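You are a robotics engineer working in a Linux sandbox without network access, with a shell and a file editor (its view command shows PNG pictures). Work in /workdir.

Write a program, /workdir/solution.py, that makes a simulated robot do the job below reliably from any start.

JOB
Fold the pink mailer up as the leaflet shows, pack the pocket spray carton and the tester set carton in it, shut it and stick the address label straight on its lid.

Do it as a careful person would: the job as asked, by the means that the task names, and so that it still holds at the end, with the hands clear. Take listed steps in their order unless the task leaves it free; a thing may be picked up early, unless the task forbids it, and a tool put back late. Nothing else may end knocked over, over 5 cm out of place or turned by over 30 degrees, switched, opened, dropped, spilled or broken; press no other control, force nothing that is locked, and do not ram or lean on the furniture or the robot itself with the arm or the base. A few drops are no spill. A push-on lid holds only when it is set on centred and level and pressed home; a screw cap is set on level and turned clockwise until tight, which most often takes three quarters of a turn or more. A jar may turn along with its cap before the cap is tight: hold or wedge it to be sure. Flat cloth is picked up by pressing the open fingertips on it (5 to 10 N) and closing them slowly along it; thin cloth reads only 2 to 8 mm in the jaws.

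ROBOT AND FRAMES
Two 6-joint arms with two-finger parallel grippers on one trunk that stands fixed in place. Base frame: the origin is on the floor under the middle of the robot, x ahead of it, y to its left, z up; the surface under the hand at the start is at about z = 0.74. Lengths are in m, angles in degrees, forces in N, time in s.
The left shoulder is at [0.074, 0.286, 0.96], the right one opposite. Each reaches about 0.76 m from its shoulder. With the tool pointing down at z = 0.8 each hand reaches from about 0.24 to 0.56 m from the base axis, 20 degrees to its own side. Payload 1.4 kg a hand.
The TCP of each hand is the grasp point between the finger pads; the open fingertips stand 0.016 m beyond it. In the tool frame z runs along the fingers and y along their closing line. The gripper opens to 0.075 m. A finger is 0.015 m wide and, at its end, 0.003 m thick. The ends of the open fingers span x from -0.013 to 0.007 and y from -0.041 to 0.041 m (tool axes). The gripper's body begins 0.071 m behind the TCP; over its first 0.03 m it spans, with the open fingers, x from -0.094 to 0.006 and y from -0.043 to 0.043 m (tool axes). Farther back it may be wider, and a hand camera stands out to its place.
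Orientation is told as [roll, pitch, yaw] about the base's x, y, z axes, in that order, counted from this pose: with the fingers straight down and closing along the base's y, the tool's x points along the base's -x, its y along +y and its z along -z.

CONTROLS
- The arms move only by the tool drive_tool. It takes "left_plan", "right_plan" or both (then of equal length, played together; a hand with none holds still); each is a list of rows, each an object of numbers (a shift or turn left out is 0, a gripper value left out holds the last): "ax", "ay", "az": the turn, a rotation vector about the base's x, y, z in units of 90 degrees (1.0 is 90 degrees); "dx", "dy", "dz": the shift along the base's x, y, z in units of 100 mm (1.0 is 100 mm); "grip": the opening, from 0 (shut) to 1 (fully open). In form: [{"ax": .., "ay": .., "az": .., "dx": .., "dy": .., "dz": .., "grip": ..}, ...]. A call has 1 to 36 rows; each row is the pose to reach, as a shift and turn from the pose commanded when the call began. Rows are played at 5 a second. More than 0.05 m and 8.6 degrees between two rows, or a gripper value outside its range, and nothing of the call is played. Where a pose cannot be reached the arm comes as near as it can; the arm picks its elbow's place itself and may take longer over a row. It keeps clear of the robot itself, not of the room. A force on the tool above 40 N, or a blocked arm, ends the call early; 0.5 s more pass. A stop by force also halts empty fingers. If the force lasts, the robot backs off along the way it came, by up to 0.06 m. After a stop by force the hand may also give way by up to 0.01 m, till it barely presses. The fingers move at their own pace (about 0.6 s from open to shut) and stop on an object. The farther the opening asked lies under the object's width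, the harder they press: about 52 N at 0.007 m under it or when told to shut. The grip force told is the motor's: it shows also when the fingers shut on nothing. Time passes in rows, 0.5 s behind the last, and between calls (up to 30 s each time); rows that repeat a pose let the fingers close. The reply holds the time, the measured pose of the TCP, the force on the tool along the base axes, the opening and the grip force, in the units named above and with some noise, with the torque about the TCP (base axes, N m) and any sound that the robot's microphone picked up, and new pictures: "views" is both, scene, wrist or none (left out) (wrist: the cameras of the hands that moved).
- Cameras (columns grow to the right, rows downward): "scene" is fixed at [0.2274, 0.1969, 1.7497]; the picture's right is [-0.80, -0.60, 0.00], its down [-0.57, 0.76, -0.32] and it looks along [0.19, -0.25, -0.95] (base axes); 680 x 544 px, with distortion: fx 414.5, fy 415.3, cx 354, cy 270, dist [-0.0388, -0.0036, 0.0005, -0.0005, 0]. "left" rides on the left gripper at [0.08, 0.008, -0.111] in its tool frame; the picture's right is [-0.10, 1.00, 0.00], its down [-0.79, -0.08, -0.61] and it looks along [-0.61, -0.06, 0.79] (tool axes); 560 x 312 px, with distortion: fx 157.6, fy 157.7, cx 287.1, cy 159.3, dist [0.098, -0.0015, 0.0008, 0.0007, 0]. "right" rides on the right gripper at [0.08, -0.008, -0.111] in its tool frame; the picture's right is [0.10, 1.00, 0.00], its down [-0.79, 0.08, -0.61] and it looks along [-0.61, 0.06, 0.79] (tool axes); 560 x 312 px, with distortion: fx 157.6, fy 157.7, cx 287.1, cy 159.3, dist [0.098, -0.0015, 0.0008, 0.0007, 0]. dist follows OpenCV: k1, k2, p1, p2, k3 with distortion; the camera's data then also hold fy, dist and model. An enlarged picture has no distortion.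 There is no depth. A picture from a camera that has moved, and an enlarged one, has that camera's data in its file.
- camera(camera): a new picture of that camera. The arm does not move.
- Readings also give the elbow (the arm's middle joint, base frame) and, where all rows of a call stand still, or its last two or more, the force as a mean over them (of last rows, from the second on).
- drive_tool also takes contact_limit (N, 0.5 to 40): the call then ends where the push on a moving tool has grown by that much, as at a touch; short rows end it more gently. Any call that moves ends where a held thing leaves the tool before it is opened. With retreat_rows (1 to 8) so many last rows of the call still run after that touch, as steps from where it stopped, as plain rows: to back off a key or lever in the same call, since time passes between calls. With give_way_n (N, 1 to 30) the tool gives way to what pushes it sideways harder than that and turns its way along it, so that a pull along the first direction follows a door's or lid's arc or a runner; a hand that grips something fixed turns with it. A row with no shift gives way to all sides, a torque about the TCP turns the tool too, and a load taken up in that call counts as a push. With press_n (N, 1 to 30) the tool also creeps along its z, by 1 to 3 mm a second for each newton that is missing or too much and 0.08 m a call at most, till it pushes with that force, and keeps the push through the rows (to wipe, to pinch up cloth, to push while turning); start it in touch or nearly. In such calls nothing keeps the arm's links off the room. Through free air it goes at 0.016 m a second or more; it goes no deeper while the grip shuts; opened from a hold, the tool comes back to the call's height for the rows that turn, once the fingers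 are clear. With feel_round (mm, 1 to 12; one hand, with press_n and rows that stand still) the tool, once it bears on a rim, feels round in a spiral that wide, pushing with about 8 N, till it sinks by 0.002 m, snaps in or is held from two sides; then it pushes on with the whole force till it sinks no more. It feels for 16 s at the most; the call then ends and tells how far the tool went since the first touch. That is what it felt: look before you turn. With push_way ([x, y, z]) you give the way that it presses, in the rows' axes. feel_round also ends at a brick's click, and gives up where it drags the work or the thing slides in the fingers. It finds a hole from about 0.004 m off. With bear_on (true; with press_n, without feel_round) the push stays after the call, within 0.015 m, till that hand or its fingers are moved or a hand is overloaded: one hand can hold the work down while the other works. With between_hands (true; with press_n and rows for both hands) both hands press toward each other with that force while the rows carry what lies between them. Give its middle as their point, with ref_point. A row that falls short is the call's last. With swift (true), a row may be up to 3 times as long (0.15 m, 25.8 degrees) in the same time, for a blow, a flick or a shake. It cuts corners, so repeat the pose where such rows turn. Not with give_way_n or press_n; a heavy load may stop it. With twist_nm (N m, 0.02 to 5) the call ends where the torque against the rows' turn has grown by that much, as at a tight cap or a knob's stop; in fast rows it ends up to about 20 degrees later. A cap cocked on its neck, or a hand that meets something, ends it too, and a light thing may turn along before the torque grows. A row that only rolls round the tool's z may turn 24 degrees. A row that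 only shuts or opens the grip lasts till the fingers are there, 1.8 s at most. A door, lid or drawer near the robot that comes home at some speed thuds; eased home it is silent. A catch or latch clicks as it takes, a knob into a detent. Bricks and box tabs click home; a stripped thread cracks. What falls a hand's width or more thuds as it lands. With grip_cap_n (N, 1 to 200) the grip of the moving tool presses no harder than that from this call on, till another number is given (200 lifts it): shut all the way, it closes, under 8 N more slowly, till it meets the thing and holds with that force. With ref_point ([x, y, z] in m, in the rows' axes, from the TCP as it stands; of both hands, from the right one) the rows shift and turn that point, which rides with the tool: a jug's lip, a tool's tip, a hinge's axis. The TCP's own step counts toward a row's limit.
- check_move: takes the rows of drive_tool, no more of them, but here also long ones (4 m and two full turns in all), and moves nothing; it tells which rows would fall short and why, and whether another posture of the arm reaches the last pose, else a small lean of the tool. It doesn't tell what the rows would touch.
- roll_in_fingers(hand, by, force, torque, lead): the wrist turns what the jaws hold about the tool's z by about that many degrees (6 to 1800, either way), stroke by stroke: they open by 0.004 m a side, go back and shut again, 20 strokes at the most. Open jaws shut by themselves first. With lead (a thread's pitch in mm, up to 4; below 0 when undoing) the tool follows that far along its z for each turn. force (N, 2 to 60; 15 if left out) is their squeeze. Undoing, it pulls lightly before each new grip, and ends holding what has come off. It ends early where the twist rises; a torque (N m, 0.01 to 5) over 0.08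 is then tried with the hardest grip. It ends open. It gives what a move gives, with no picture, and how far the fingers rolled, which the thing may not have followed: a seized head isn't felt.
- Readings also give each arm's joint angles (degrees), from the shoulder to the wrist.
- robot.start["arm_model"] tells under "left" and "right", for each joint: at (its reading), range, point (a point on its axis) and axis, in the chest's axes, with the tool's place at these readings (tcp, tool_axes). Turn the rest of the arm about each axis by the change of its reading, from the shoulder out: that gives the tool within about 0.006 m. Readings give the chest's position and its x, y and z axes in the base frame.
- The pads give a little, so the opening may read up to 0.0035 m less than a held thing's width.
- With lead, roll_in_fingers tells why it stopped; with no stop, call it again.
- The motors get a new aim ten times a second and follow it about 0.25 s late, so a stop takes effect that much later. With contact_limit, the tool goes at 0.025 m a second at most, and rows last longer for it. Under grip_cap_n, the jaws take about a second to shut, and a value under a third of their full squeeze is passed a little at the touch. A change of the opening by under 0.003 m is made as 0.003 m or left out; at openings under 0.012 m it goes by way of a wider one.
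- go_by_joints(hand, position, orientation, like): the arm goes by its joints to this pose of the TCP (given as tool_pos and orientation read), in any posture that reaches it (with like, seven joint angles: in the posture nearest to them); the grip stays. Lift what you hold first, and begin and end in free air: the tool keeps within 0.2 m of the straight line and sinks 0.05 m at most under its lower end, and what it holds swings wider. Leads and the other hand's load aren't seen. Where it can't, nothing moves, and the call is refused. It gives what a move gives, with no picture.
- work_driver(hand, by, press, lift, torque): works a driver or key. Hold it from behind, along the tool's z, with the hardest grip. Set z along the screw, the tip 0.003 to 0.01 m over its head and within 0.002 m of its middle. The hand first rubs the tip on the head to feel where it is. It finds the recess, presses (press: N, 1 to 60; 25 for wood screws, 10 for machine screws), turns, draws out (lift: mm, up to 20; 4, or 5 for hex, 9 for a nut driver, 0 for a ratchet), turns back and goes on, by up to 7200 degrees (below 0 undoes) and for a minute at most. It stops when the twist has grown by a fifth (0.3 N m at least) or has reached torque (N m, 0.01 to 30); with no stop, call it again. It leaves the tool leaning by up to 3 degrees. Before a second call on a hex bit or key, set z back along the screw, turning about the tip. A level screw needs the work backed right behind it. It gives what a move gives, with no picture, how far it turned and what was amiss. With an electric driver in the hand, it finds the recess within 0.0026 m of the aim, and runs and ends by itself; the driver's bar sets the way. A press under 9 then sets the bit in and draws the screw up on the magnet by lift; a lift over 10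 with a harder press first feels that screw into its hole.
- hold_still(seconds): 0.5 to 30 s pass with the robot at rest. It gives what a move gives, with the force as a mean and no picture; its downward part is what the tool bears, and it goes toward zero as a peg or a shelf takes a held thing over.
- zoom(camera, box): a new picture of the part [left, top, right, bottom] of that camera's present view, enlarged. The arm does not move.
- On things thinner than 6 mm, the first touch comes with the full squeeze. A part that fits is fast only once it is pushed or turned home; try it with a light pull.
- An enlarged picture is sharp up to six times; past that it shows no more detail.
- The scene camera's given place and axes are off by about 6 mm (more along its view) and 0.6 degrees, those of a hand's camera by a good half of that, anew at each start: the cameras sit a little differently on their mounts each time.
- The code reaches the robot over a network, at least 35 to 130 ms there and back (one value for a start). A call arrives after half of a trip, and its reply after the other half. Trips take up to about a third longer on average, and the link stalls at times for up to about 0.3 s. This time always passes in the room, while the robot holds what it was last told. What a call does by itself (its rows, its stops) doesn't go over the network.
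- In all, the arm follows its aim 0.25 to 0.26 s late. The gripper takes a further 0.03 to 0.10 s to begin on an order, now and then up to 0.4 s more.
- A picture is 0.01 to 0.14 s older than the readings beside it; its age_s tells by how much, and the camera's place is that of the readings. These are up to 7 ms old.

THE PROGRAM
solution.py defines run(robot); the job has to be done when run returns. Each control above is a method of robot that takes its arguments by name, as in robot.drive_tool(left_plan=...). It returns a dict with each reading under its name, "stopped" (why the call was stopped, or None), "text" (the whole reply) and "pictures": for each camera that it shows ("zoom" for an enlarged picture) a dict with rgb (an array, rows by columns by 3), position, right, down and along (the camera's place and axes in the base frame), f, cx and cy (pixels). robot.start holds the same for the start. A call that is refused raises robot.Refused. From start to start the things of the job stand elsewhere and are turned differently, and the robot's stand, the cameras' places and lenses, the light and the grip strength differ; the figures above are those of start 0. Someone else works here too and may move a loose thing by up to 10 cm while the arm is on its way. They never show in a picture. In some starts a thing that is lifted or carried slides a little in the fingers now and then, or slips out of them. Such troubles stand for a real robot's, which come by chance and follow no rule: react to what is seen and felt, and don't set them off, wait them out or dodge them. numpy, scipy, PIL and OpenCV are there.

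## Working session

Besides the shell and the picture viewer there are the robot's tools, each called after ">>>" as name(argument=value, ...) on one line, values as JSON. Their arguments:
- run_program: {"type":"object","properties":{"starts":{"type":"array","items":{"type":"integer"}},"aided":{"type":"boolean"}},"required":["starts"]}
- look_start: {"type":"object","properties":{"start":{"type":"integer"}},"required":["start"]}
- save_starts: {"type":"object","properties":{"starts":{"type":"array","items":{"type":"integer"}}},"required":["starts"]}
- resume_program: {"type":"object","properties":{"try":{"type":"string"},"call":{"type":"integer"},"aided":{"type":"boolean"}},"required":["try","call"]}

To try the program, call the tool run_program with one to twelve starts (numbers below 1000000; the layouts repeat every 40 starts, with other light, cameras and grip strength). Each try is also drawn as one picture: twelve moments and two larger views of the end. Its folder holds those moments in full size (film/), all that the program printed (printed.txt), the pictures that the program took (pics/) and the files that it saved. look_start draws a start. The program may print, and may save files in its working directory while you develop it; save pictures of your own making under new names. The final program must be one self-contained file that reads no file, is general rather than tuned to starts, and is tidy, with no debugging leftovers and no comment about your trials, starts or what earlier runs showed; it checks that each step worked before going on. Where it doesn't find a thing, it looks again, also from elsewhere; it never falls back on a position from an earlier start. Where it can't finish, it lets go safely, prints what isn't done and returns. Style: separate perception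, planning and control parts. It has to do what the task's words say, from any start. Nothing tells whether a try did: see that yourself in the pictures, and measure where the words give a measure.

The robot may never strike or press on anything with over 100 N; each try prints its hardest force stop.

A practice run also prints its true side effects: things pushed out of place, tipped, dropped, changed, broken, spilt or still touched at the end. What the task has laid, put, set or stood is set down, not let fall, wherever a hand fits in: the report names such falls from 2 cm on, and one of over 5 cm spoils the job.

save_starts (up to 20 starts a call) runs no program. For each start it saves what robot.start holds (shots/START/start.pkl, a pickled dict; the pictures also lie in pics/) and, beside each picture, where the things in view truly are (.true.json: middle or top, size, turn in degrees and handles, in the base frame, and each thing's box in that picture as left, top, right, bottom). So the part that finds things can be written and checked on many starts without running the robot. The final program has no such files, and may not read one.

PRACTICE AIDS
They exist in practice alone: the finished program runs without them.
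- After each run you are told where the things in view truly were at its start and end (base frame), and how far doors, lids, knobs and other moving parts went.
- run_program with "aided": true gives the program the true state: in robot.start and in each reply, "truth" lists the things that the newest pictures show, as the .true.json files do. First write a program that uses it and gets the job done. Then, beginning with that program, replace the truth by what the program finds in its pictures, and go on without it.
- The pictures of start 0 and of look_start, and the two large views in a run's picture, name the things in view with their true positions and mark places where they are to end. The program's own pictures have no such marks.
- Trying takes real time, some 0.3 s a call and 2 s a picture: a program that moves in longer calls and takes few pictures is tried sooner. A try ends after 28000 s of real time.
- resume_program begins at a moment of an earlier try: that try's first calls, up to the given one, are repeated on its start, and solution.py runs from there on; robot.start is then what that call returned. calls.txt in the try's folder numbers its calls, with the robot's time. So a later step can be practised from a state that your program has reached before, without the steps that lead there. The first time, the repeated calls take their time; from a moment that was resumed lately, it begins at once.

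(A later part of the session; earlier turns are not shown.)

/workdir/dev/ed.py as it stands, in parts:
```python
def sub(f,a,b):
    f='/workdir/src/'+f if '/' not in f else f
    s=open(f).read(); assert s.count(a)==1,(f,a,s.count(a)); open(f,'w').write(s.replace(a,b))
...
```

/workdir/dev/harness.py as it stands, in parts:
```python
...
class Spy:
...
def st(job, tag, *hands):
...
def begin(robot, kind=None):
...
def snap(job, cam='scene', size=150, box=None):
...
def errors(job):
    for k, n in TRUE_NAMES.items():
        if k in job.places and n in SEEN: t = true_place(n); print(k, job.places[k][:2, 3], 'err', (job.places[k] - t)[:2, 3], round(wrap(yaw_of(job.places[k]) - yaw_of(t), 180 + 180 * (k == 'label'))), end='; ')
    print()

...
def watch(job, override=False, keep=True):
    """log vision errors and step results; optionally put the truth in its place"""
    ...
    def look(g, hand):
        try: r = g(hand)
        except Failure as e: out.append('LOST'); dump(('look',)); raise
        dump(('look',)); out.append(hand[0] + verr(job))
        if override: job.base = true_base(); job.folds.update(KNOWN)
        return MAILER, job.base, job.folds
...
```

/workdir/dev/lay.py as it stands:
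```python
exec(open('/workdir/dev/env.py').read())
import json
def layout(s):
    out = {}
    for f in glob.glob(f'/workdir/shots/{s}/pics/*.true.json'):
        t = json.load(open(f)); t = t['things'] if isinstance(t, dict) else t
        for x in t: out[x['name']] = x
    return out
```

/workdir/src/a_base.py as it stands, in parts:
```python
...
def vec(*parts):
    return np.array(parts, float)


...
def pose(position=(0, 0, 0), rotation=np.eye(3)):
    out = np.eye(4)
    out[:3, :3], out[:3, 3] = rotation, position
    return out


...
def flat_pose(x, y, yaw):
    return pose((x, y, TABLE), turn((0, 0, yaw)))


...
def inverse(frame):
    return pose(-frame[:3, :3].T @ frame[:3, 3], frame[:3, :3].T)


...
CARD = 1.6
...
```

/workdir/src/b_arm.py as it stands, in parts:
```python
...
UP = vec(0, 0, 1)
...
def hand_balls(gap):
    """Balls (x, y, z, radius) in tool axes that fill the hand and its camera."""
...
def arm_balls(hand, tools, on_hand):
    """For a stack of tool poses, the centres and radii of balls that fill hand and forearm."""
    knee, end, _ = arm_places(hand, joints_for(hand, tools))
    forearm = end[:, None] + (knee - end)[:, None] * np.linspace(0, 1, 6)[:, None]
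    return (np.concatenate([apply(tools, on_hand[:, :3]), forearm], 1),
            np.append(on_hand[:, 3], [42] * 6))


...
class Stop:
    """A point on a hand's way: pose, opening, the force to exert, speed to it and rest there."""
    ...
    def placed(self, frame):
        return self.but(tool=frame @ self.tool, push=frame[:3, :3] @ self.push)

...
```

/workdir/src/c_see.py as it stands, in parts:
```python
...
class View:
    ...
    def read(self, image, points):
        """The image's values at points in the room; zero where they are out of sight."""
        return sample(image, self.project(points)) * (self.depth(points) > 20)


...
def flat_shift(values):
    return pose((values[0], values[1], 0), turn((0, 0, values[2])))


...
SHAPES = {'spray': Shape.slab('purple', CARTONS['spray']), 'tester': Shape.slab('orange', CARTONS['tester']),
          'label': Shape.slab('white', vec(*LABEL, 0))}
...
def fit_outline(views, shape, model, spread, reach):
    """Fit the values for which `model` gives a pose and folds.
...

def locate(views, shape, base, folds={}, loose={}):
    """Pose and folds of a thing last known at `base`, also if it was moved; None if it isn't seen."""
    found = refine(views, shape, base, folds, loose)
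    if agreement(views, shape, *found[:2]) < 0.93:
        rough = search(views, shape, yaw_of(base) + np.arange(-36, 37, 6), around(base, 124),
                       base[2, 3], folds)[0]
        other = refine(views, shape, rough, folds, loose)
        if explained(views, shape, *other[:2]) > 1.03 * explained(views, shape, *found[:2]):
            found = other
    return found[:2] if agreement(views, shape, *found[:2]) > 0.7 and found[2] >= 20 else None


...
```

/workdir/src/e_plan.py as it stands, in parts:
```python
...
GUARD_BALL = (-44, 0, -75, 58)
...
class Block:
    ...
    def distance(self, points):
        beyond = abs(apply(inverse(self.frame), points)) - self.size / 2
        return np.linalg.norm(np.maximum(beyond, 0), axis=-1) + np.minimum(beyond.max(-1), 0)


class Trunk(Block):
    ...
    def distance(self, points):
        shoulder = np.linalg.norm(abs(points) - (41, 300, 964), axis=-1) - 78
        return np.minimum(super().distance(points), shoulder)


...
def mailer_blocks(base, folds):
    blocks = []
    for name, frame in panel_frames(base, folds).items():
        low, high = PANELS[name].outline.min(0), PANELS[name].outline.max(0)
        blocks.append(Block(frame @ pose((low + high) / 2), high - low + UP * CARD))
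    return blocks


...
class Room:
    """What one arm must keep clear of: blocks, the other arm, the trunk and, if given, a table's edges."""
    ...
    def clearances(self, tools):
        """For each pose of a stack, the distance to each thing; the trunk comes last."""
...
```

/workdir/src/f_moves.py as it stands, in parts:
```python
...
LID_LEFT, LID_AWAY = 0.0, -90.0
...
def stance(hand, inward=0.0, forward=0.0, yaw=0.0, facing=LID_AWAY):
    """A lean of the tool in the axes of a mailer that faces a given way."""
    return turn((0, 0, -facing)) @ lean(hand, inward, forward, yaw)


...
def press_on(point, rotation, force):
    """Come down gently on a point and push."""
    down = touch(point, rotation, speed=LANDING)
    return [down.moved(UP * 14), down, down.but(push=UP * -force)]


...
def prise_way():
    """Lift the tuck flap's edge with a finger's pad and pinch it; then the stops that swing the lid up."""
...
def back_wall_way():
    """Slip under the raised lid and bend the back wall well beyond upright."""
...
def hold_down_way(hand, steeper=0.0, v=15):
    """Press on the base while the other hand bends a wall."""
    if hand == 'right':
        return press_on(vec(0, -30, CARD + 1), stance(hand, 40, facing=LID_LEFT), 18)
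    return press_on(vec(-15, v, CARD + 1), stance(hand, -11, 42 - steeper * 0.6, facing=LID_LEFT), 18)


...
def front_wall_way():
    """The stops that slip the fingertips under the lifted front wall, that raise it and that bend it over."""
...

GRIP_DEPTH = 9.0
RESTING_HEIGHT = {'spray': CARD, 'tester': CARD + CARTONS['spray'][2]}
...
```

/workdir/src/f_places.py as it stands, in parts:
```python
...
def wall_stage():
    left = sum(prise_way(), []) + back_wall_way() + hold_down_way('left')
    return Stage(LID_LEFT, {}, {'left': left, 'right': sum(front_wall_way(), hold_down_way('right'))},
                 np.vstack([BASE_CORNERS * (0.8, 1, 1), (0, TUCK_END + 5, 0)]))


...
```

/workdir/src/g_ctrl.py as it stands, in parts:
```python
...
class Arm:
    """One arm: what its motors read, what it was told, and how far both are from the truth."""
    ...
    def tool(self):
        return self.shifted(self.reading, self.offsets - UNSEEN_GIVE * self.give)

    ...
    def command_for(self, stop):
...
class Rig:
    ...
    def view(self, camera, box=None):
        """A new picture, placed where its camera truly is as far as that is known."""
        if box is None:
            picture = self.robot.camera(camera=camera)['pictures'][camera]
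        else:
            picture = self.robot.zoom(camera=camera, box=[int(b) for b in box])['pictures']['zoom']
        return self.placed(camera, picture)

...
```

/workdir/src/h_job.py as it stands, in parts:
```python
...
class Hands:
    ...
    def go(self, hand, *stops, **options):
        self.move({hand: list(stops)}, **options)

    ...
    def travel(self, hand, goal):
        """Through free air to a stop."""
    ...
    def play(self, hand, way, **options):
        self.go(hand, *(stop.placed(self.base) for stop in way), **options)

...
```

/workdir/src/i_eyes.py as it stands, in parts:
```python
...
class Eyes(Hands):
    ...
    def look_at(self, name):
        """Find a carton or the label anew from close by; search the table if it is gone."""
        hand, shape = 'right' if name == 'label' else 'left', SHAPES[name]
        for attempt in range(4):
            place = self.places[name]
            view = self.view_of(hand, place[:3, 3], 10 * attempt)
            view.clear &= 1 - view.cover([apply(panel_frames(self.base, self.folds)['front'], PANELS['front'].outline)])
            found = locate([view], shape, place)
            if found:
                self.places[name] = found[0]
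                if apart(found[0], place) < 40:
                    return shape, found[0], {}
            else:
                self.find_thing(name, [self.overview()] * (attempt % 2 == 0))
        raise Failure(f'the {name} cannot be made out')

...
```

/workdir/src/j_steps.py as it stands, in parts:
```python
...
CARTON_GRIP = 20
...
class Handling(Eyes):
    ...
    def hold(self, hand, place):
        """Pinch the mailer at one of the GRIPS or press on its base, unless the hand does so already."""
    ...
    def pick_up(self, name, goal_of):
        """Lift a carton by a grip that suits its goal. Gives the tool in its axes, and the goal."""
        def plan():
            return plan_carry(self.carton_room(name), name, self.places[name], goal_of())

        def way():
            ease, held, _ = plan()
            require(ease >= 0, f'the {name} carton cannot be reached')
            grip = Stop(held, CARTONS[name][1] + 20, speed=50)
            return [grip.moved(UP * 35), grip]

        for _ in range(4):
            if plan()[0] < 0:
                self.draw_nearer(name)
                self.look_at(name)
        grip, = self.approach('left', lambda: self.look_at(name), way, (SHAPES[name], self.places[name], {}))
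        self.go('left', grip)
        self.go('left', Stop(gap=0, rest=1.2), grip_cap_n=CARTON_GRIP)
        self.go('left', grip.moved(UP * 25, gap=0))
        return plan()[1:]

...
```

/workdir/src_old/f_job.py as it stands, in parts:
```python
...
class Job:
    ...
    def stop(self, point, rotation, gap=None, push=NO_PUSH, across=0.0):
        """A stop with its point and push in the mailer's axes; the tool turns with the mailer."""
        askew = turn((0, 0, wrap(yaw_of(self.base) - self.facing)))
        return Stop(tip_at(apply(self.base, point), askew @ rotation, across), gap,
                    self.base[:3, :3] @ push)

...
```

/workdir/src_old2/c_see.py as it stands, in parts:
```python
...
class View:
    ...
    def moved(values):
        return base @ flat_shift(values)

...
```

```bash
cd /workdir && cat > /tmp/t.py <<'EOF'
exec(open('/workdir/dev/state.py').read())
arm=Arm('left'); ra=Arm('right')
under,rise,bend=front_wall_way()
for v,fw,inw,u in ((15,42,-11,-15),(15,27,-11,-15),(15,27,-3,-15),(15,30,-3,-15),(18,30,-4,-15),(36,42,-11,-15),(36,27,-11,-15),(36,30,-11,-15)):
    o=f'v{v} f{fw} i{inw} u{u}:'
    for x,y,yaw in ((344,48,12),(372,25,7),(390,0,0)):
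        b=flat_pose(x,y,yaw)
        s=press_on(vec(u,v,CARD+1),stance('left',inw,fw,facing=0),18)[-1].placed(b)
        c=arm.command_for(s)
        tr=Room('left',hand_balls(0),[]).clearances(np.array([s.tool,c]))[:,0]
        oth=[Room('left',hand_balls(0),[],arm_balls('right',ra.command_for(r.placed(b))[None],np.vstack([GUARD_BALL,hand_balls(0)]))).clearances(c[None])[0,0] for r in (rise if v<20 else bend)]
        centres,radii=arm_balls('left',s.tool[None],hand_balls(0))
        lid=min((k.distance(centres[0])-radii).min() for k in mailer_blocks(b,{'back':80,'front':90})[2:5])
        o+=f'  tr{tr[1]:.0f} o{min(oth):.0f}@{np.argmin(oth)} lid{lid:.0f}'
    print(o)
EOF
python /tmp/t.py; sed -n '/^def arm_balls/,/^def whole/p' src/b_arm.py
```

```text
v15 f42 i-11 u-15:  tr-41 o38@6 lid19  tr-21 o45@6 lid19  tr-8 o54@6 lid19
v15 f27 i-11 u-15:  tr-10 o10@6 lid23  tr11 o12@6 lid23  tr24 o19@6 lid23
v15 f27 i-3 u-15:  tr-21 o33@6 lid11  tr2 o35@6 lid11  tr18 o39@6 lid11
v15 f30 i-3 u-15:  tr-27 o37@6 lid10  tr-5 o40@6 lid10  tr10 o45@6 lid10
v18 f30 i-4 u-15:  tr-27 o37@6 lid9  tr-4 o40@6 lid9  tr11 o45@6 lid9
v36 f42 i-11 u-15:  tr-45 o42@7 lid-2  tr-24 o48@7 lid-2  tr-9 o55@7 lid-2
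v36 f27 i-11 u-15:  tr-15 o19@8 lid2  tr8 o22@6 lid2  tr23 o24@8 lid2
v36 f30 i-11 u-15:  tr-22 o25@8 lid2  tr0 o28@7 lid2  tr16 o31@8 lid2
def arm_balls(hand, tools, on_hand):
    """For a stack of tool poses, the centres and radii of balls that fill hand and forearm."""
    knee, end, _ = arm_places(hand, joints_for(hand, tools))
    forearm = end[:, None] + (knee - end)[:, None] * np.linspace(0, 1, 6)[:, None]
    return (np.concatenate([apply(tools, on_hand[:, :3]), forearm], 1),
            np.append(on_hand[:, 3], [42] * 6))


def whole_arm_balls(hand, tool, on_hand):
```

```bash
cd /workdir && cat > /tmp/e.py <<'EOF'
exec(open('/workdir/dev/ed.py').read())
sub('f_moves.py', "stance(hand, -11, 42 - steeper * 0.6, facing=LID_LEFT), 18)", "stance(hand, -3 - v / 4.5, 42 - steeper * 0.6, facing=LID_LEFT), 18)")
sub('f_places.py', """    left = sum(prise_way(), []) + back_wall_way() + hold_down_way('left')
""", """    holding = [stop.moved((sway, 0, 0)) for stop in hold_down_way('left') for sway in (0, -14)]
    left = sum(prise_way(), []) + back_wall_way() + holding
""")
sub('f_moves.py', "GRIP_DEPTH = 9.0", "GRIP_DEPTH = 10.0")
sub('c_see.py', """def locate(views""", """def refine_with_height(view, shape, place):
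    \"\"\"The pose of a thing as a hand's camera just above it has it, with the hand's own errors.\"\"\"
    def model(values):
        return place @ pose(UP * values[3]) @ flat_shift(values), {}

    values, _, agreed = fit_outline([view], shape, model, (4, 4, 2, 4), 14)
    return model(values)[0] if agreed > 60 else place


def locate(views""")
sub('j_steps.py', """        self.go('left', grip)
        self.go('left', Stop(gap=0, rest=1.2), grip_cap_n=CARTON_GRIP)
""", """        place = self.places[name]
        grip = grip.placed(refine_with_height(self.rig.view('left'), SHAPES[name], place) @ inverse(place))
        self.go('left', grip.moved(UP * 24), grip)
        self.go('left', Stop(gap=0, rest=1.2), grip_cap_n=CARTON_GRIP)
""")
EOF
python /tmp/e.py; cat > dev/x2.py <<'EOF'
def run(robot):
    job = begin(robot); watch(job); OPT['stop'] = True
    job.hold('right', 'base'); job.look('left')
    pinch, swing = prise_way()
    job.travel('left', pinch[0].placed(job.base))
    job.play('left', pinch[1:3]); st(job, 'down', 'left'); snap(job, 'left', box=(200, 90, 380, 200))
    for k in range(3, 8):
        job.play('left', [pinch[k]]); st(job, str(k), 'left')
        if k in (3, 5): snap(job, 'left', box=(200, 90, 380, 200))
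EOF
python dev/mk.py dev/x2.py 115_start4/s3
```

```text
resume at call 100
```

>>> resume_program(try="115_start4", call=100, aided=true)

```text
start 4: the program ran to its end; ended at 245 s after 37 calls; force stops 0; side effects: order box is still touched; picture: runs/119_start4/film.png
truly, at the start (base frame, m): pink mailer middle [0.289, 0.006, 0.741], turned -83.0 degrees; pocket spray carton middle [0.242, 0.289, 0.749], turned -132.0 degrees; pink mailer inside top [0.293, 0.006, 0.742], turned -83.0 degrees; tester set carton middle [0.52, 0.275, 0.748], turned 1.0 degrees; address label middle [0.23, -0.312, 0.815], turned -67.0 degrees; pink mailer right outer wall middle [0.303, -0.11, 0.741], turned to -0.0 degrees (shut 90.0, open 0.0); pink mailer right wall top middle [0.307, -0.142, 0.741], turned to -0.0 degrees (shut 90.0, open 0.0); pink mailer left inner wall middle [0.266, 0.184, 0.741], turned to 0.0 degrees (shut 90.0, open 0.0); pink mailer right inner wall middle [0.311, -0.173, 0.741], turned to -0.0 degrees (shut 90.0, open 0.0); pink mailer right back ear middle [0.38, -0.09, 0.741], turned to 0.0 degrees (shut 90.0, open 0.0); pink mailer left wall top middle [0.27, 0.153, 0.741], turned to -0.0 degrees (shut 90.0, open 0.0); pink mailer right front ear middle [0.224, -0.11, 0.741], turned to -0.0 degrees (shut 90.0, open 0.0); pink mailer left back ear middle [0.354, 0.121, 0.741], turned to 0.0 degrees (shut 90.0, open 0.0); pink mailer left outer wall middle [0.274, 0.121, 0.741], turned to -0.0 degrees (shut 90.0, open 0.0); pink mailer back wall middle [0.369, 0.016, 0.741], turned to -0.0 degrees (shut 90.0, open 0.0); pink mailer left lid wing middle [0.436, 0.124, 0.741], turned to 0.0 degrees (shut 90.0,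 open 0.0)
truly, at the end (base frame, m): pink mailer middle [0.362, -0.011, 0.741], turned 7.0 degrees; pocket spray carton middle [0.242, 0.289, 0.749], turned -132.0 degrees; pink mailer inside top [0.361, -0.007, 0.742], turned 7.0 degrees; tester set carton middle [0.52, 0.275, 0.748], turned 1.0 degrees; address label middle [0.23, -0.312, 0.815], turned -67.0 degrees; pink mailer front wall middle [0.371, -0.091, 0.741], turned to 0.1 degrees (shut 90.0, open 0.0); pink mailer tuck flap middle [0.335, 0.223, 0.742], turned to 0.8 degrees (shut 90.0, open 0.0); pink mailer left front ear middle [0.265, -0.102, 0.741], turned to 0.3 degrees (shut 90.0, open 0.0); pink mailer lid middle [0.343, 0.147, 0.742], turned to 0.3 degrees (shut 90.0, open 0.0); pink mailer right front ear middle [0.477, -0.077, 0.741], turned to 0.6 degrees (shut 90.0, open 0.0); pink mailer back wall middle [0.352, 0.069, 0.741], turned to -0.0 degrees (shut 90.0, open 0.0); pink mailer left outer wall middle [0.246, -0.025, 0.741], turned to 0.0 degrees (shut 90.0, open 0.0); pink mailer right outer wall middle [0.478, 0.002, 0.741], turned to 0.0 degrees (shut 90.0, open 0.0); pink mailer right lid wing middle [0.441, 0.159, 0.742], turned to 0.5 degrees (shut 90.0, open 0.0); pink mailer left lid wing middle [0.245, 0.137, 0.742], turned to 0.3 degrees (shut 90.0, open 0.0); pink mailer left wall top middle [0.214, -0.028, 0.741], turned to -0.0 degrees (shut 90.0, open 0.0)
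truly, parts that move: pink mailer right outer wall turns from 90 (shut) to 0 (open) degrees: -0 at the start, -0.1 to 0.1 on the way, 0 at the end; pink mailer right wall top turns from 90 (shut) to 0 (open) degrees: -0 at the start, -0 to 1.2 on the way, 1 at the end; pink mailer left inner wall turns from 90 (shut) to 0 (open) degrees: 0 at the start, 0 to 0 on the way, 0 at the end; pink mailer right inner wall turns from 90 (shut) to 0 (open) degrees: -0 at the start, -0 to -0 on the way, -0 at the end; pink mailer right back ear turns from 90 (shut) to 0 (open) degrees: 0 at the start, 0 to 0.5 on the way, 0.5 at the end; pink mailer left wall top turns from 90 (shut) to 0 (open) degrees: -0 at the start, -0 to -0 on the way, -0 at the end; pink mailer right front ear turns from 90 (shut) to 0 (open) degrees: -0 at the start, -0 to 0.6 on the way, 0.6 at the end; pink mailer left back ear turns from 90 (shut) to 0 (open) degrees: 0 at the start, 0 to 0.3 on the way, 0.3 at the end
down: l[0 252 1] lag[0 0 2] F[-1 0 -2] g40 box[3 0 0]y0 
3: l[1 242 0] lag[-1 1 3] F[0 -7 -1] g41 box[3 0 0]y0 
4: l[1 242 1] lag[-1 0 2] F[0 -6 2] g41 box[3 0 0]y0 
5: l[1 240 24] lag[-1 1 1] F[-1 -5 1] g41 box[3 0 0]y0 B=3 L=4
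6: l[1 222 52] lag[-1 16 -3] F[0 -1 1] g40 box[3 0 0]y0 B=-0 L=0
7: l[-1 222 72] lag[1 15 -8] F[-1 2 1] g40 box[3 0 0]y0
```

```bash
cd /workdir; wc -l src/*.py; ls runs | tail -8; cat dev/x1.py; cat dev/x2.py; cat dev/ed.py
```

```text
   193 src/a_base.py
   155 src/b_arm.py
   523 src/c_see.py
   124 src/e_plan.py
   366 src/f_moves.py
   251 src/f_places.py
   230 src/g_ctrl.py
   106 src/h_job.py
   187 src/i_eyes.py
   401 src/j_steps.py
    14 src/k_run.py
  2550 total
115_start12
115_start15
115_start3
115_start4
116_start3
117_start12
118_start11
119_start4
def run(robot):
    job = begin(robot); watch(job); phases(job); snap(job, size=110)
    if 'address label' in SEEN: log(str(SEEN['address label']))
def run(robot):
    job = begin(robot); watch(job); OPT['stop'] = True
    job.hold('right', 'base'); job.look('left')
    pinch, swing = prise_way()
    job.travel('left', pinch[0].placed(job.base))
    job.play('left', pinch[1:3]); st(job, 'down', 'left'); snap(job, 'left', box=(200, 90, 380, 200))
    for k in range(3, 8):
        job.play('left', [pinch[k]]); st(job, str(k), 'left')
        if k in (3, 5): snap(job, 'left', box=(200, 90, 380, 200))
def sub(f,a,b):
    f='/workdir/src/'+f if '/' not in f else f
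    s=open(f).read(); assert s.count(a)==1,(f,a,s.count(a)); open(f,'w').write(s.replace(a,b))
def cut(f,a,b,new=''):
    """replace from marker a up to marker b (None: end of file)"""
    f='/workdir/src/'+f if '/' not in f else f
    s=open(f).read(); assert s.count(a)==1,(f,a,s.count(a)); i=s.index(a); j=len(s) if b is None else s.index(b,i+1)
    open(f,'w').write(s[:i]+new+s[j:])
def add(f,new): open('/workdir/src/'+f,'a').write(new)
```

```bash
cd /workdir; cat src/f_moves.py
```

```text
# ============================================================== planning: the folds
# These ways are lists of stops in the mailer's axes.

LID_LEFT, LID_AWAY = 0.0, -90.0
LANDING = 14
UPRIGHT = {'front': 89, 'back': 89}
EAR_BEND = {'front': 138, 'back': 144}
GRIPS = {'front': (45, 38, 40), 'lid': (50, 80, 40), 'tuck': (38, 10, 30)}


class Hinge:
    """A place on a crease, from which points are named by radius and angle."""

    def __init__(self, name, station=0.0, folds=UPRIGHT):
        panel = PANELS[name]
        frame = panel_frames(np.eye(4), folds)[panel.parent]
        self.origin = apply(frame, panel.pivot + abs(panel.axis) * station)
        self.up = frame[:3, 2]
        self.out = frame[:3, :3] @ np.cross(UP, panel.axis)

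    def ray(self, angle):
        return self.out * cosd(angle) + self.up * sind(angle)

    def at(self, radius, angle, behind=0.0):
        """The point on the flap when folded to `angle`, or so far off its outer face."""
        return self.origin + radius * self.ray(angle) + behind * self.ray(angle - 90)

    def press(self, radius, angle, rotation, moment=0.0, behind=4.0, **more):
        """Shut fingertips that push the flap to `angle` against its crease's moment (N mm)."""
        return touch(self.at(radius, angle, behind), rotation,
                     push=self.ray(angle + 90) * moment / radius, **{'speed': 70, **more})


def stance(hand, inward=0.0, forward=0.0, yaw=0.0, facing=LID_AWAY):
    """A lean of the tool in the axes of a mailer that faces a given way."""
    return turn((0, 0, -facing)) @ lean(hand, inward, forward, yaw)


def touch(point, rotation, gap=0.0, across=0.0, **more):
    return Stop(tip_at(point, rotation, across), gap, **more)


def press_on(point, rotation, force):
    """Come down gently on a point and push."""
    down = touch(point, rotation, speed=LANDING)
    return [down.moved(UP * 14), down, down.but(push=UP * -force)]


def steepening(base):
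    """While the lid points to the left, a hold near the robot has to lean less, to keep off the trunk."""
    return np.interp(np.linalg.norm((base[:3, 3] - SHOULDER)[:2]), (410, 500), (25, 0)) * (base[0, 0] > 0.7)


def pinch_way(hand, place, folds, steeper=0.0):
    """Take the front wall, the lid or the tuck flap where it stands, and hold its wall upright."""
    station, radius, inward = GRIPS[place]
    upright = {'front': 90, 'back': 90, 'lid': folds.get('lid', 0) * (place == 'lid')}

    def grip(state, gap, forward=0, **more):
        point = Hinge(place, -SIDE[hand] * station, state).at(radius, state.get(place, 0))
        leaning = turn((state.get('lid', 0) * (state is upright), 0, 0))
        return touch(point, leaning @ stance(hand, inward - steeper, forward, -90), gap, **more)

    around = grip(folds, 40 if place == 'front' else 60, speed=80)
    away = UP * {'front': 45, 'lid': 90, 'tuck': 60}[place]
    return [grip(folds, around.gap, 8 * (place != 'front')).moved(away), around, grip(upright, 30, speed=60),
            grip(upright, 0, rest=0.4), grip(upright, 0, push=UP * -5)]


def prise_way():
    """Lift the tuck flap's edge with a finger's pad and pinch it; then the stops that swing the lid up."""
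    hinge, edge = Hinge('back'), TUCK_END - HALF_V

    def pad(radius, angle, inward, outward=0.0, onward=0.0, gap=40, **more):
        return touch(hinge.at(radius, angle), stance('left', inward, facing=LID_LEFT), gap, gap / 2,
                     push=hinge.ray(angle) * outward + hinge.ray(angle + 90) * onward, **{'speed': 50, **more})

    outside, bite = pad(edge + 9, 0, 6, speed=LANDING), edge - 25
    return [outside.moved(UP * 14), outside, pad(edge + 9, 0, 6, 0, -3), pad(edge, 0, 6, -7, -3, speed=20),
            pad(edge, 0, 6, -6), pad(edge, 6, 6, -5, 1), pad(edge, 12, 14, -5, 1), pad(edge - 4, 14, 40, -4, 1),
            pad(edge - 12, 15, 62, -2, 1), pad(bite, 16, 68), pad(bite, 18, 68, gap=0, rest=0.6)], [
        *(pad(bite, angle, 94 - angle, 2.5, 0.6, 0, speed=80) for angle in (26, 37, 48)),
        pad(bite, 60, 36, 2.5, 0.6, 0, speed=80, rest=2), pad(bite, 42, 50, gap=0, speed=100),
        pad(bite, 24, 66, gap=0, speed=100), pad(bite, 18, 66, rest=0.4), pad(edge + 25, 15, 66, speed=100)]


def back_wall_way():
    """Slip under the raised lid and bend the back wall well beyond upright."""
    hinge = Hinge('back')

    def tip(radius, angle, inward, moment=140, **more):
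        return hinge.press(radius, angle, stance('left', inward, facing=LID_LEFT), moment, **more)

    rise = [tip(*spot, speed=100) for spot in (
        (240, 12, 52, 0), (232, 5, 48, 0), (198, 5, 48, 0), (180, 20, 56), (160, 34, 64), (125, 48, 68),
        (85, 62, 66), (52, 76, 58), (46, 90, 55))]
    return [*rise, *(tip(46, angle, 50, speed=40) for angle in (100, 110, 120, 130)),
            tip(46, 140, 45, 200, speed=40), tip(46, 148, 43, 280, speed=40, rest=10), tip(46, 135, 45, 130),
            tip(46, 120, 50, 60), tip(46, 100, 50, 0), tip(46, 70, 50, 0), tip(80, 45, 50, 0)]


def hold_down_way(hand, steeper=0.0, v=15):
    """Press on the base while the other hand bends a wall."""
    if hand == 'right':
        return press_on(vec(0, -30, CARD + 1), stance(hand, 40, facing=LID_LEFT), 18)
    return press_on(vec(-15, v, CARD + 1), stance(hand, -3 - v / 4.5, 42 - steeper * 0.6, facing=LID_LEFT), 18)


def step_back_way(steeper):
    """The left hand's fingers move towards the back wall, to give the front wall room."""
    above, down, _ = hold_down_way('left', steeper)
    return [down, above.but(speed=40), *hold_down_way('left', steeper, 36)]


def tilt_way(folds, steeper):
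    """Lean the pinched lid back, so that the front wall's edge rises."""
    hinge, held = Hinge('back'), pinch_way('left', 'lid', folds, steeper)[-2]
    return [held.placed(about(hinge.origin, (to - 90, 0, 0))).but(push=hinge.ray(to) * -3, rest=0, speed=60)
            for to in np.linspace(90, folds['back'] - 36, 5)]


def front_wall_way():
    """The stops that slip the fingertips under the lifted front wall, that raise it and that bend it over."""
    hinge = Hinge('front', 22)

    def tip(radius, angle, inward=50, moment=150, **more):
        return hinge.press(radius, angle, stance('right', inward, facing=LID_LEFT), moment,
                           **{'speed': 40, **more})

    under = [tip(radius, 0, 40, 0, behind=-height) for radius, height in ((72, 24), (68, 3), (44, 3))]
    rise = [tip(44, 15, 42, 60), tip(45, 30, 46, 100), *(tip(45, angle) for angle in range(45, 106, 15)),
            tip(45, 80, 50, 50), tip(45, 55, 50, 0)]
    return under, rise, [tip(45, 75, 50, 70), *(tip(45, angle) for angle in range(90, 136, 15)),
                         tip(46, 154, 44, 300, rest=3), tip(47, 130, 45, 80), tip(48, 154, 42, 360, rest=12),
                         tip(46, 135, 45, 100), tip(45, 120, 50, 50), tip(45, 100, 50, 0), tip(45, 70, 50, 0),
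                         tip(90, 55, 50, 0, speed=100)]


def ear_way(hand, wall):
    """Push an ear round and far beyond its place, so that it springs back to just there."""
    back = wall == 'back'
    hinge = Hinge(f'{wall} ear{MARK[hand]}', (HALF_V + 26) * (1 if back else -1))

    def tip(angle, moment=45, radius=34 if back else 36, behind=5, **more):
        part = np.clip(angle / 130, 0, 1)
        rotation = stance(hand, 45 + 17 * part, 27 * part if back else 12 - 5 * part)
        return hinge.press(radius, angle, rotation, moment, behind, **more).moved(UP * -8 * part)

    start = tip(0, 0, 36, 22 if back else 36)
    return [start.moved(UP * 45), start, tip(0, 0), *map(tip, range(15, 121, 15)),
            tip(EAR_BEND[wall], rest=8), *(tip(angle, 0) for angle in (120, 100, 80, 60)),
            tip(40, 0, 50).moved(UP * 40)]


def scoop_way(hand):
    """The fingertips go under the lifted side flap. Gives stops and the mailer's lift at each."""
    hinge = Hinge('outer' + MARK[hand], -13)
    lifts = [100, 100, *range(94, 3, -10)]
    reaches = [145, *np.interp(lifts[1:], (4, 44, 100), (67, 90, 103))]
    heights = np.interp(lifts, (4, 54, 74, 100), (64, 74, 72, 48))
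    return [touch(hinge.origin + hinge.out * reach + UP * height, stance(hand, 55, 19 - lift / 8), speed=70)
            for reach, height, lift in zip(reaches, heights, lifts)], lifts


def roll_way(hand, curled=False):
    """Raise the outer wall and roll the inner wall over the ears; the last stop squeezes both together."""
    hinge = Hinge('outer' + MARK[hand], -13)

    def inner(inside, height, inward, gap, push=(0, 0), speed=40, **more):
        return touch(hinge.origin - hinge.out * inside + UP * height, stance(hand, inward, 28), gap,
                     -SIDE[hand] * gap / 2, push=UP * push[1] - hinge.out * push[0], speed=speed, **more)

    def raising(radius, angle, gap, moment=120):
        return hinge.press(radius, angle, stance(hand, 55 - angle / 10, 14 + angle / 7), moment,
                           gap=gap, across=-SIDE[hand] * gap / 2)

    if curled:
        lead = [hinge.press(radius, angle, stance(hand, inward, 28), moment, gap=gap, across=SIDE[hand] * gap / 2)
                for radius, angle, inward, moment, gap in ((95, 28, 60, 0, 75), (42, 28, 60, 0, 75),
                                                           (42, 60, 56, 60, 75), (42, 90, 45, 120, 66))]
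    else:
        lead = [raising(91, 55, 15), raising(91, 66, 35), raising(91, 78, 50), raising(91, 90, 50),
                inner(12, 93, 45, 50, (2, -0.5), 70), inner(28, 84, 35, 52, (1.5, -1.5), 50)]
    return lead + [inner(38, 66, 22, 54, (1, -2.5), rest=0.4), inner(36, 48, 15, 48, (0, -2.5), rest=0.4),
                   inner(30, 33, 8, 38, (0, -2), rest=0.4), inner(24, 24, 0, 29, (0, -1), rest=0.4),
                   inner(14, 22, 0, 18, speed=20, rest=0.4), inner(3, 22, 0, 0, speed=60, rest=1)]


def click_way(hand):
    """Press on the double wall's top, which drives its tab home."""
    way = press_on(vec(-SIDE[hand] * (HALF_U - 5), -3, WALL + CARD), stance(hand, 12, 22, 50), 17)
    return way + [way[1], way[0].moved(UP * 20, speed=100)]


def wing_way(hand):
    hinge = Hinge('wing' + MARK[hand], LID_V + 60)

    def tip(angle, moment=70, radius=38, behind=5, **more):
        rotation = stance(hand, 60, 35 * np.clip(angle / 130, 0, 1))
        return hinge.press(radius, angle, rotation, moment, behind, **more)

    return [tip(0, 0, 75, 32), tip(0, 0, 38, 32), tip(0, 0), *map(tip, range(15, 151, 15)),
            tip(162, rest=8), *(tip(angle, 0) for angle in (140, 115, 90, 65)), tip(45, 0, 70)]


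def tuck_way(hand):
    """Turn the pinched tuck flap about its crease, then let go of it."""
    held = pinch_way(hand, 'tuck', UPRIGHT)[-2]

    def flap(angle):
        lid = -max(0, angle - 50) / 2
        return panel_frames(np.eye(4), {'back': 90, 'lid': lid, 'tuck': angle})['tuck']

    def turned(angle, **more):
        return held.placed(flap(angle) @ inverse(flap(0))).but(**{'push': UP * -2, 'rest': 0, **more})

    free = turned(50, gap=36, push=(0, 0, 0), rest=0.6)
    return [*map(turned, range(0, 81, 10)), turned(88, rest=6), turned(70), turned(50), free,
            free.moved(free.tool[:3, 2] * -60)]


def lid_way(hand, folds):
    """Squeeze the tuck flap towards the lid, turn both until it is behind the front wall, and press the lid shut."""
    station, first, slack = -SIDE[hand] * 3, folds.get('lid', 0), folds['tuck']
    top = Hinge('lid', station)

    def axes(forward):
        return turn((forward, 0, 0)) @ stance(hand, 26, 0, -90)

    def straddle(lid, tuck, radius, forward, push=(0, 0), spare=0.0, behind=2.5, **more):
        lid = max(lid, first + lid * 0.7)
        point = Hinge('tuck', station, {**UPRIGHT, 'lid': lid}).at(radius, tuck, behind)
        gap = min(((point - top.origin) @ top.ray(lid + 90) - 1) / cosd(lid - forward) + spare, 68)
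        return touch(point, axes(forward), gap, -SIDE[hand] * gap / 2, push=(0, *push), **{'speed': 20, **more})

    def press(angle, gap, forward, force, **more):
        return touch(top.at(64, angle, 1.5), axes(forward), gap, SIDE[hand] * gap / 2,
                     push=UP * -force, speed=30, **more)

    home = [press(78, 68, 12, 3), press(90, 70, 15, 5), press(90, 70, 15, 10, rest=8),
            press(90, 70, 15, 0), press(90, 70, 15, 0).moved(UP * 70, speed=100)]
    if first > 66:
        return [press(first, 66, 20, 0).moved(UP * 30), *home]
    start = straddle(0, slack, 42, 6, spare=60, behind=22)
    return [start.moved(UP * 15), start, straddle(0, slack, 42, 6, spare=60, behind=5, speed=40),
            straddle(10, slack + 6, 42, 4, (-0.3, -0.5), 30), straddle(14, slack + 18, 42, 0, (0.2, -1.7), 24),
            straddle(15, 78, 42, -3, (0.9, -3.2), 16), straddle(16, 93, 41, -6, (1.2, -3.8), 9),
            straddle(18, 108, 39, -8, (1.2, -4), 3, rest=0.4), straddle(20, 124, 38, -8, (0, -3), rest=0.6),
            *(straddle(lid, 124, 38, lid - 28, (0, -2.2), speed=30) for lid in (28, 37, 46, 55, 63)),
            press(68, 44, 20, 2), press(72, 60, 12, 2), *home]


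# ============================================================== planning: the cartons

GRIP_DEPTH = 10.0
RESTING_HEIGHT = {'spray': CARD, 'tester': CARD + CARTONS['spray'][2]}


def carton_balls(name, held):
    """Balls in tool axes that fill a carton in the hand."""
    spots = [CARTONS[name] * (a, b, 1) / 2 - vec(a, b, 0) * 12 for a in (-1, 0, 1) for b in (-1, 1)]
    return np.c_[apply(inverse(held), spots), [14] * len(spots)]


def packed_place(name, base):
    """Where a carton is let go: just over the floor, or over the carton that went in first."""
    return base @ pose((0, -3, 13 if name == 'spray' else 24), turn((7, 0, 0)))


def setting_way(goal, held, height):
    low = Stop(goal @ held, 0, speed=40)
    return [low.moved(goal[:3, 2] * height), low]


def in_tray(name, place, base):
    corners = apply(inverse(base) @ place, SHAPES[name].faces['top'].outline)
    return (abs(corners[:, :2]) < (HALF_U, HALF_V + 4)).all()


def plan_carry(room, name, start, goal):
    """How much room the best grip leaves, the tool in the carton's axes, and the goal either way round."""
    options = []
    for spin in (0, 180):
        for tilt in (-12, 0, 12, 24, 36):
            held = tip_at(UP * (CARTONS[name][2] - GRIP_DEPTH), turn((0, 0, spin)) @ lean('left', 0, tilt))
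            for end in (goal, goal @ flat_shift((0, 0, 180))):
                tools = np.array([start @ held, end @ held])
                clearances = room.clearances(tools)
                ease = min(joint_room(room.hand, np.vstack([tools, pose(UP * 50) @ tools])).min() - 4,
                           clearances[0].min(), clearances[:, -1].min() - 15)
                options.append((min(ease, 12) - abs(tilt - 6) / 12, held, end))
    return max(options, key=lambda option: option[0])


# ============================================================== planning: the label

BITE = 13.0
LABEL_SPOT = pose((20, 0, WALL + CARD))


class LabelGrip:
    """A pinch on the label's free end by fingers that come `askew`; ways are in the label's axes."""

    LAYING_SLOPE = 48

    def __init__(self, slope, askew, flip):
        self.slope, self.askew, self.flip = slope, askew, flip
        z = vec(sind(askew), cosd(askew), 0)
        x = np.cross(UP, z) * flip
        self.axes = np.stack([x, np.cross(z, x), z], 1)

    def at(self, v, w, slope, gap=0.0, **more):
        """The stop with the lower fingertip at this place and the label's end bent up by `slope`."""
        return touch(vec(0, v, w), turn((-slope, 0, 0)) @ self.axes, gap, -self.flip * gap / 2,
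                     **{'speed': 30, **more})

    def take_way(self):
        end, slope = -LABEL[1] / 2, self.slope
        v, w = end + BITE * cosd(slope), -BITE * sind(slope)
        clear = self.at(v - 18, w - 3, slope, 40)
        return [clear.moved(UP * 40), clear, self.at(v, w, slope, 36), self.at(end + BITE - 2, -2, slope, 20),
                self.at(end + BITE, 2, slope, rest=0.8)]

    def peel_way(self):
        return [self.at(v, w, self.slope) for v, w in ((-20, 25), (-10, 50), (0, 85))]

    def label_balls(self):
        """Balls in tool axes that fill the label in the jaws."""
        spots = [(u, v, 0) for u in (-20, 0, 20) for v in (0, 20, 40, 58)]
        return np.c_[apply(inverse(self.at(0, 0, 0).tool), spots), [16] * len(spots)]

    def lay_way(self):
        """Set the far edge down and lower the rest about it; then peel the lower finger off the glue.

        Meanwhile the upper finger holds the label on the lid."""
        free = LABEL[1] - BITE
        end = LABEL[1] / 2 - free

        def hinged(angle, lift=0):
            return self.at(LABEL[1] / 2 - free * cosd(angle), free * sind(angle) + lift, self.LAYING_SLOPE)

        def holding(gap, force, w=0, **more):
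            return touch(vec(0, end + 23, w), turn((-96, 0, 0)) @ self.axes, gap, self.flip * gap / 2,
                         push=UP * -force, **{'speed': 15, **more})

        return [hinged(50, 25), hinged(50, 5), *map(hinged, (40, 25, 10, 4)),
                self.at(end, 4, self.LAYING_SLOPE, 24, rest=0.6), self.at(end - 5, 5, 72, 26), holding(30, 0, 2),
                holding(30, 7, rest=0.4), holding(56, 7, speed=8, rest=0.6), holding(56, 0),
                holding(56, 0, 40, speed=60)]


def smooth_way():
    """Press the laid label down spot by spot, from its far end on."""
    way = []
    for v in (32, 16, 0, -16, -32):
        above, down, pressed = press_on(vec(0, v, 1), stance('right', 0, 15), 7)
        way += [stop.but(gap=34) for stop in (above, down, pressed.but(rest=0.6), down, above.but(speed=60))]
    return way


def on_lid(label):
    """Whether a label at this pose in the mailer's axes lies straight and wholly on the lid."""
    corners = apply(label, SHAPES['label'].faces['top'].outline)
    return abs(wrap(yaw_of(label), 180)) < 6 and (abs(corners[:, :2]) < (WING_U, HALF_V + 3)).all()
```

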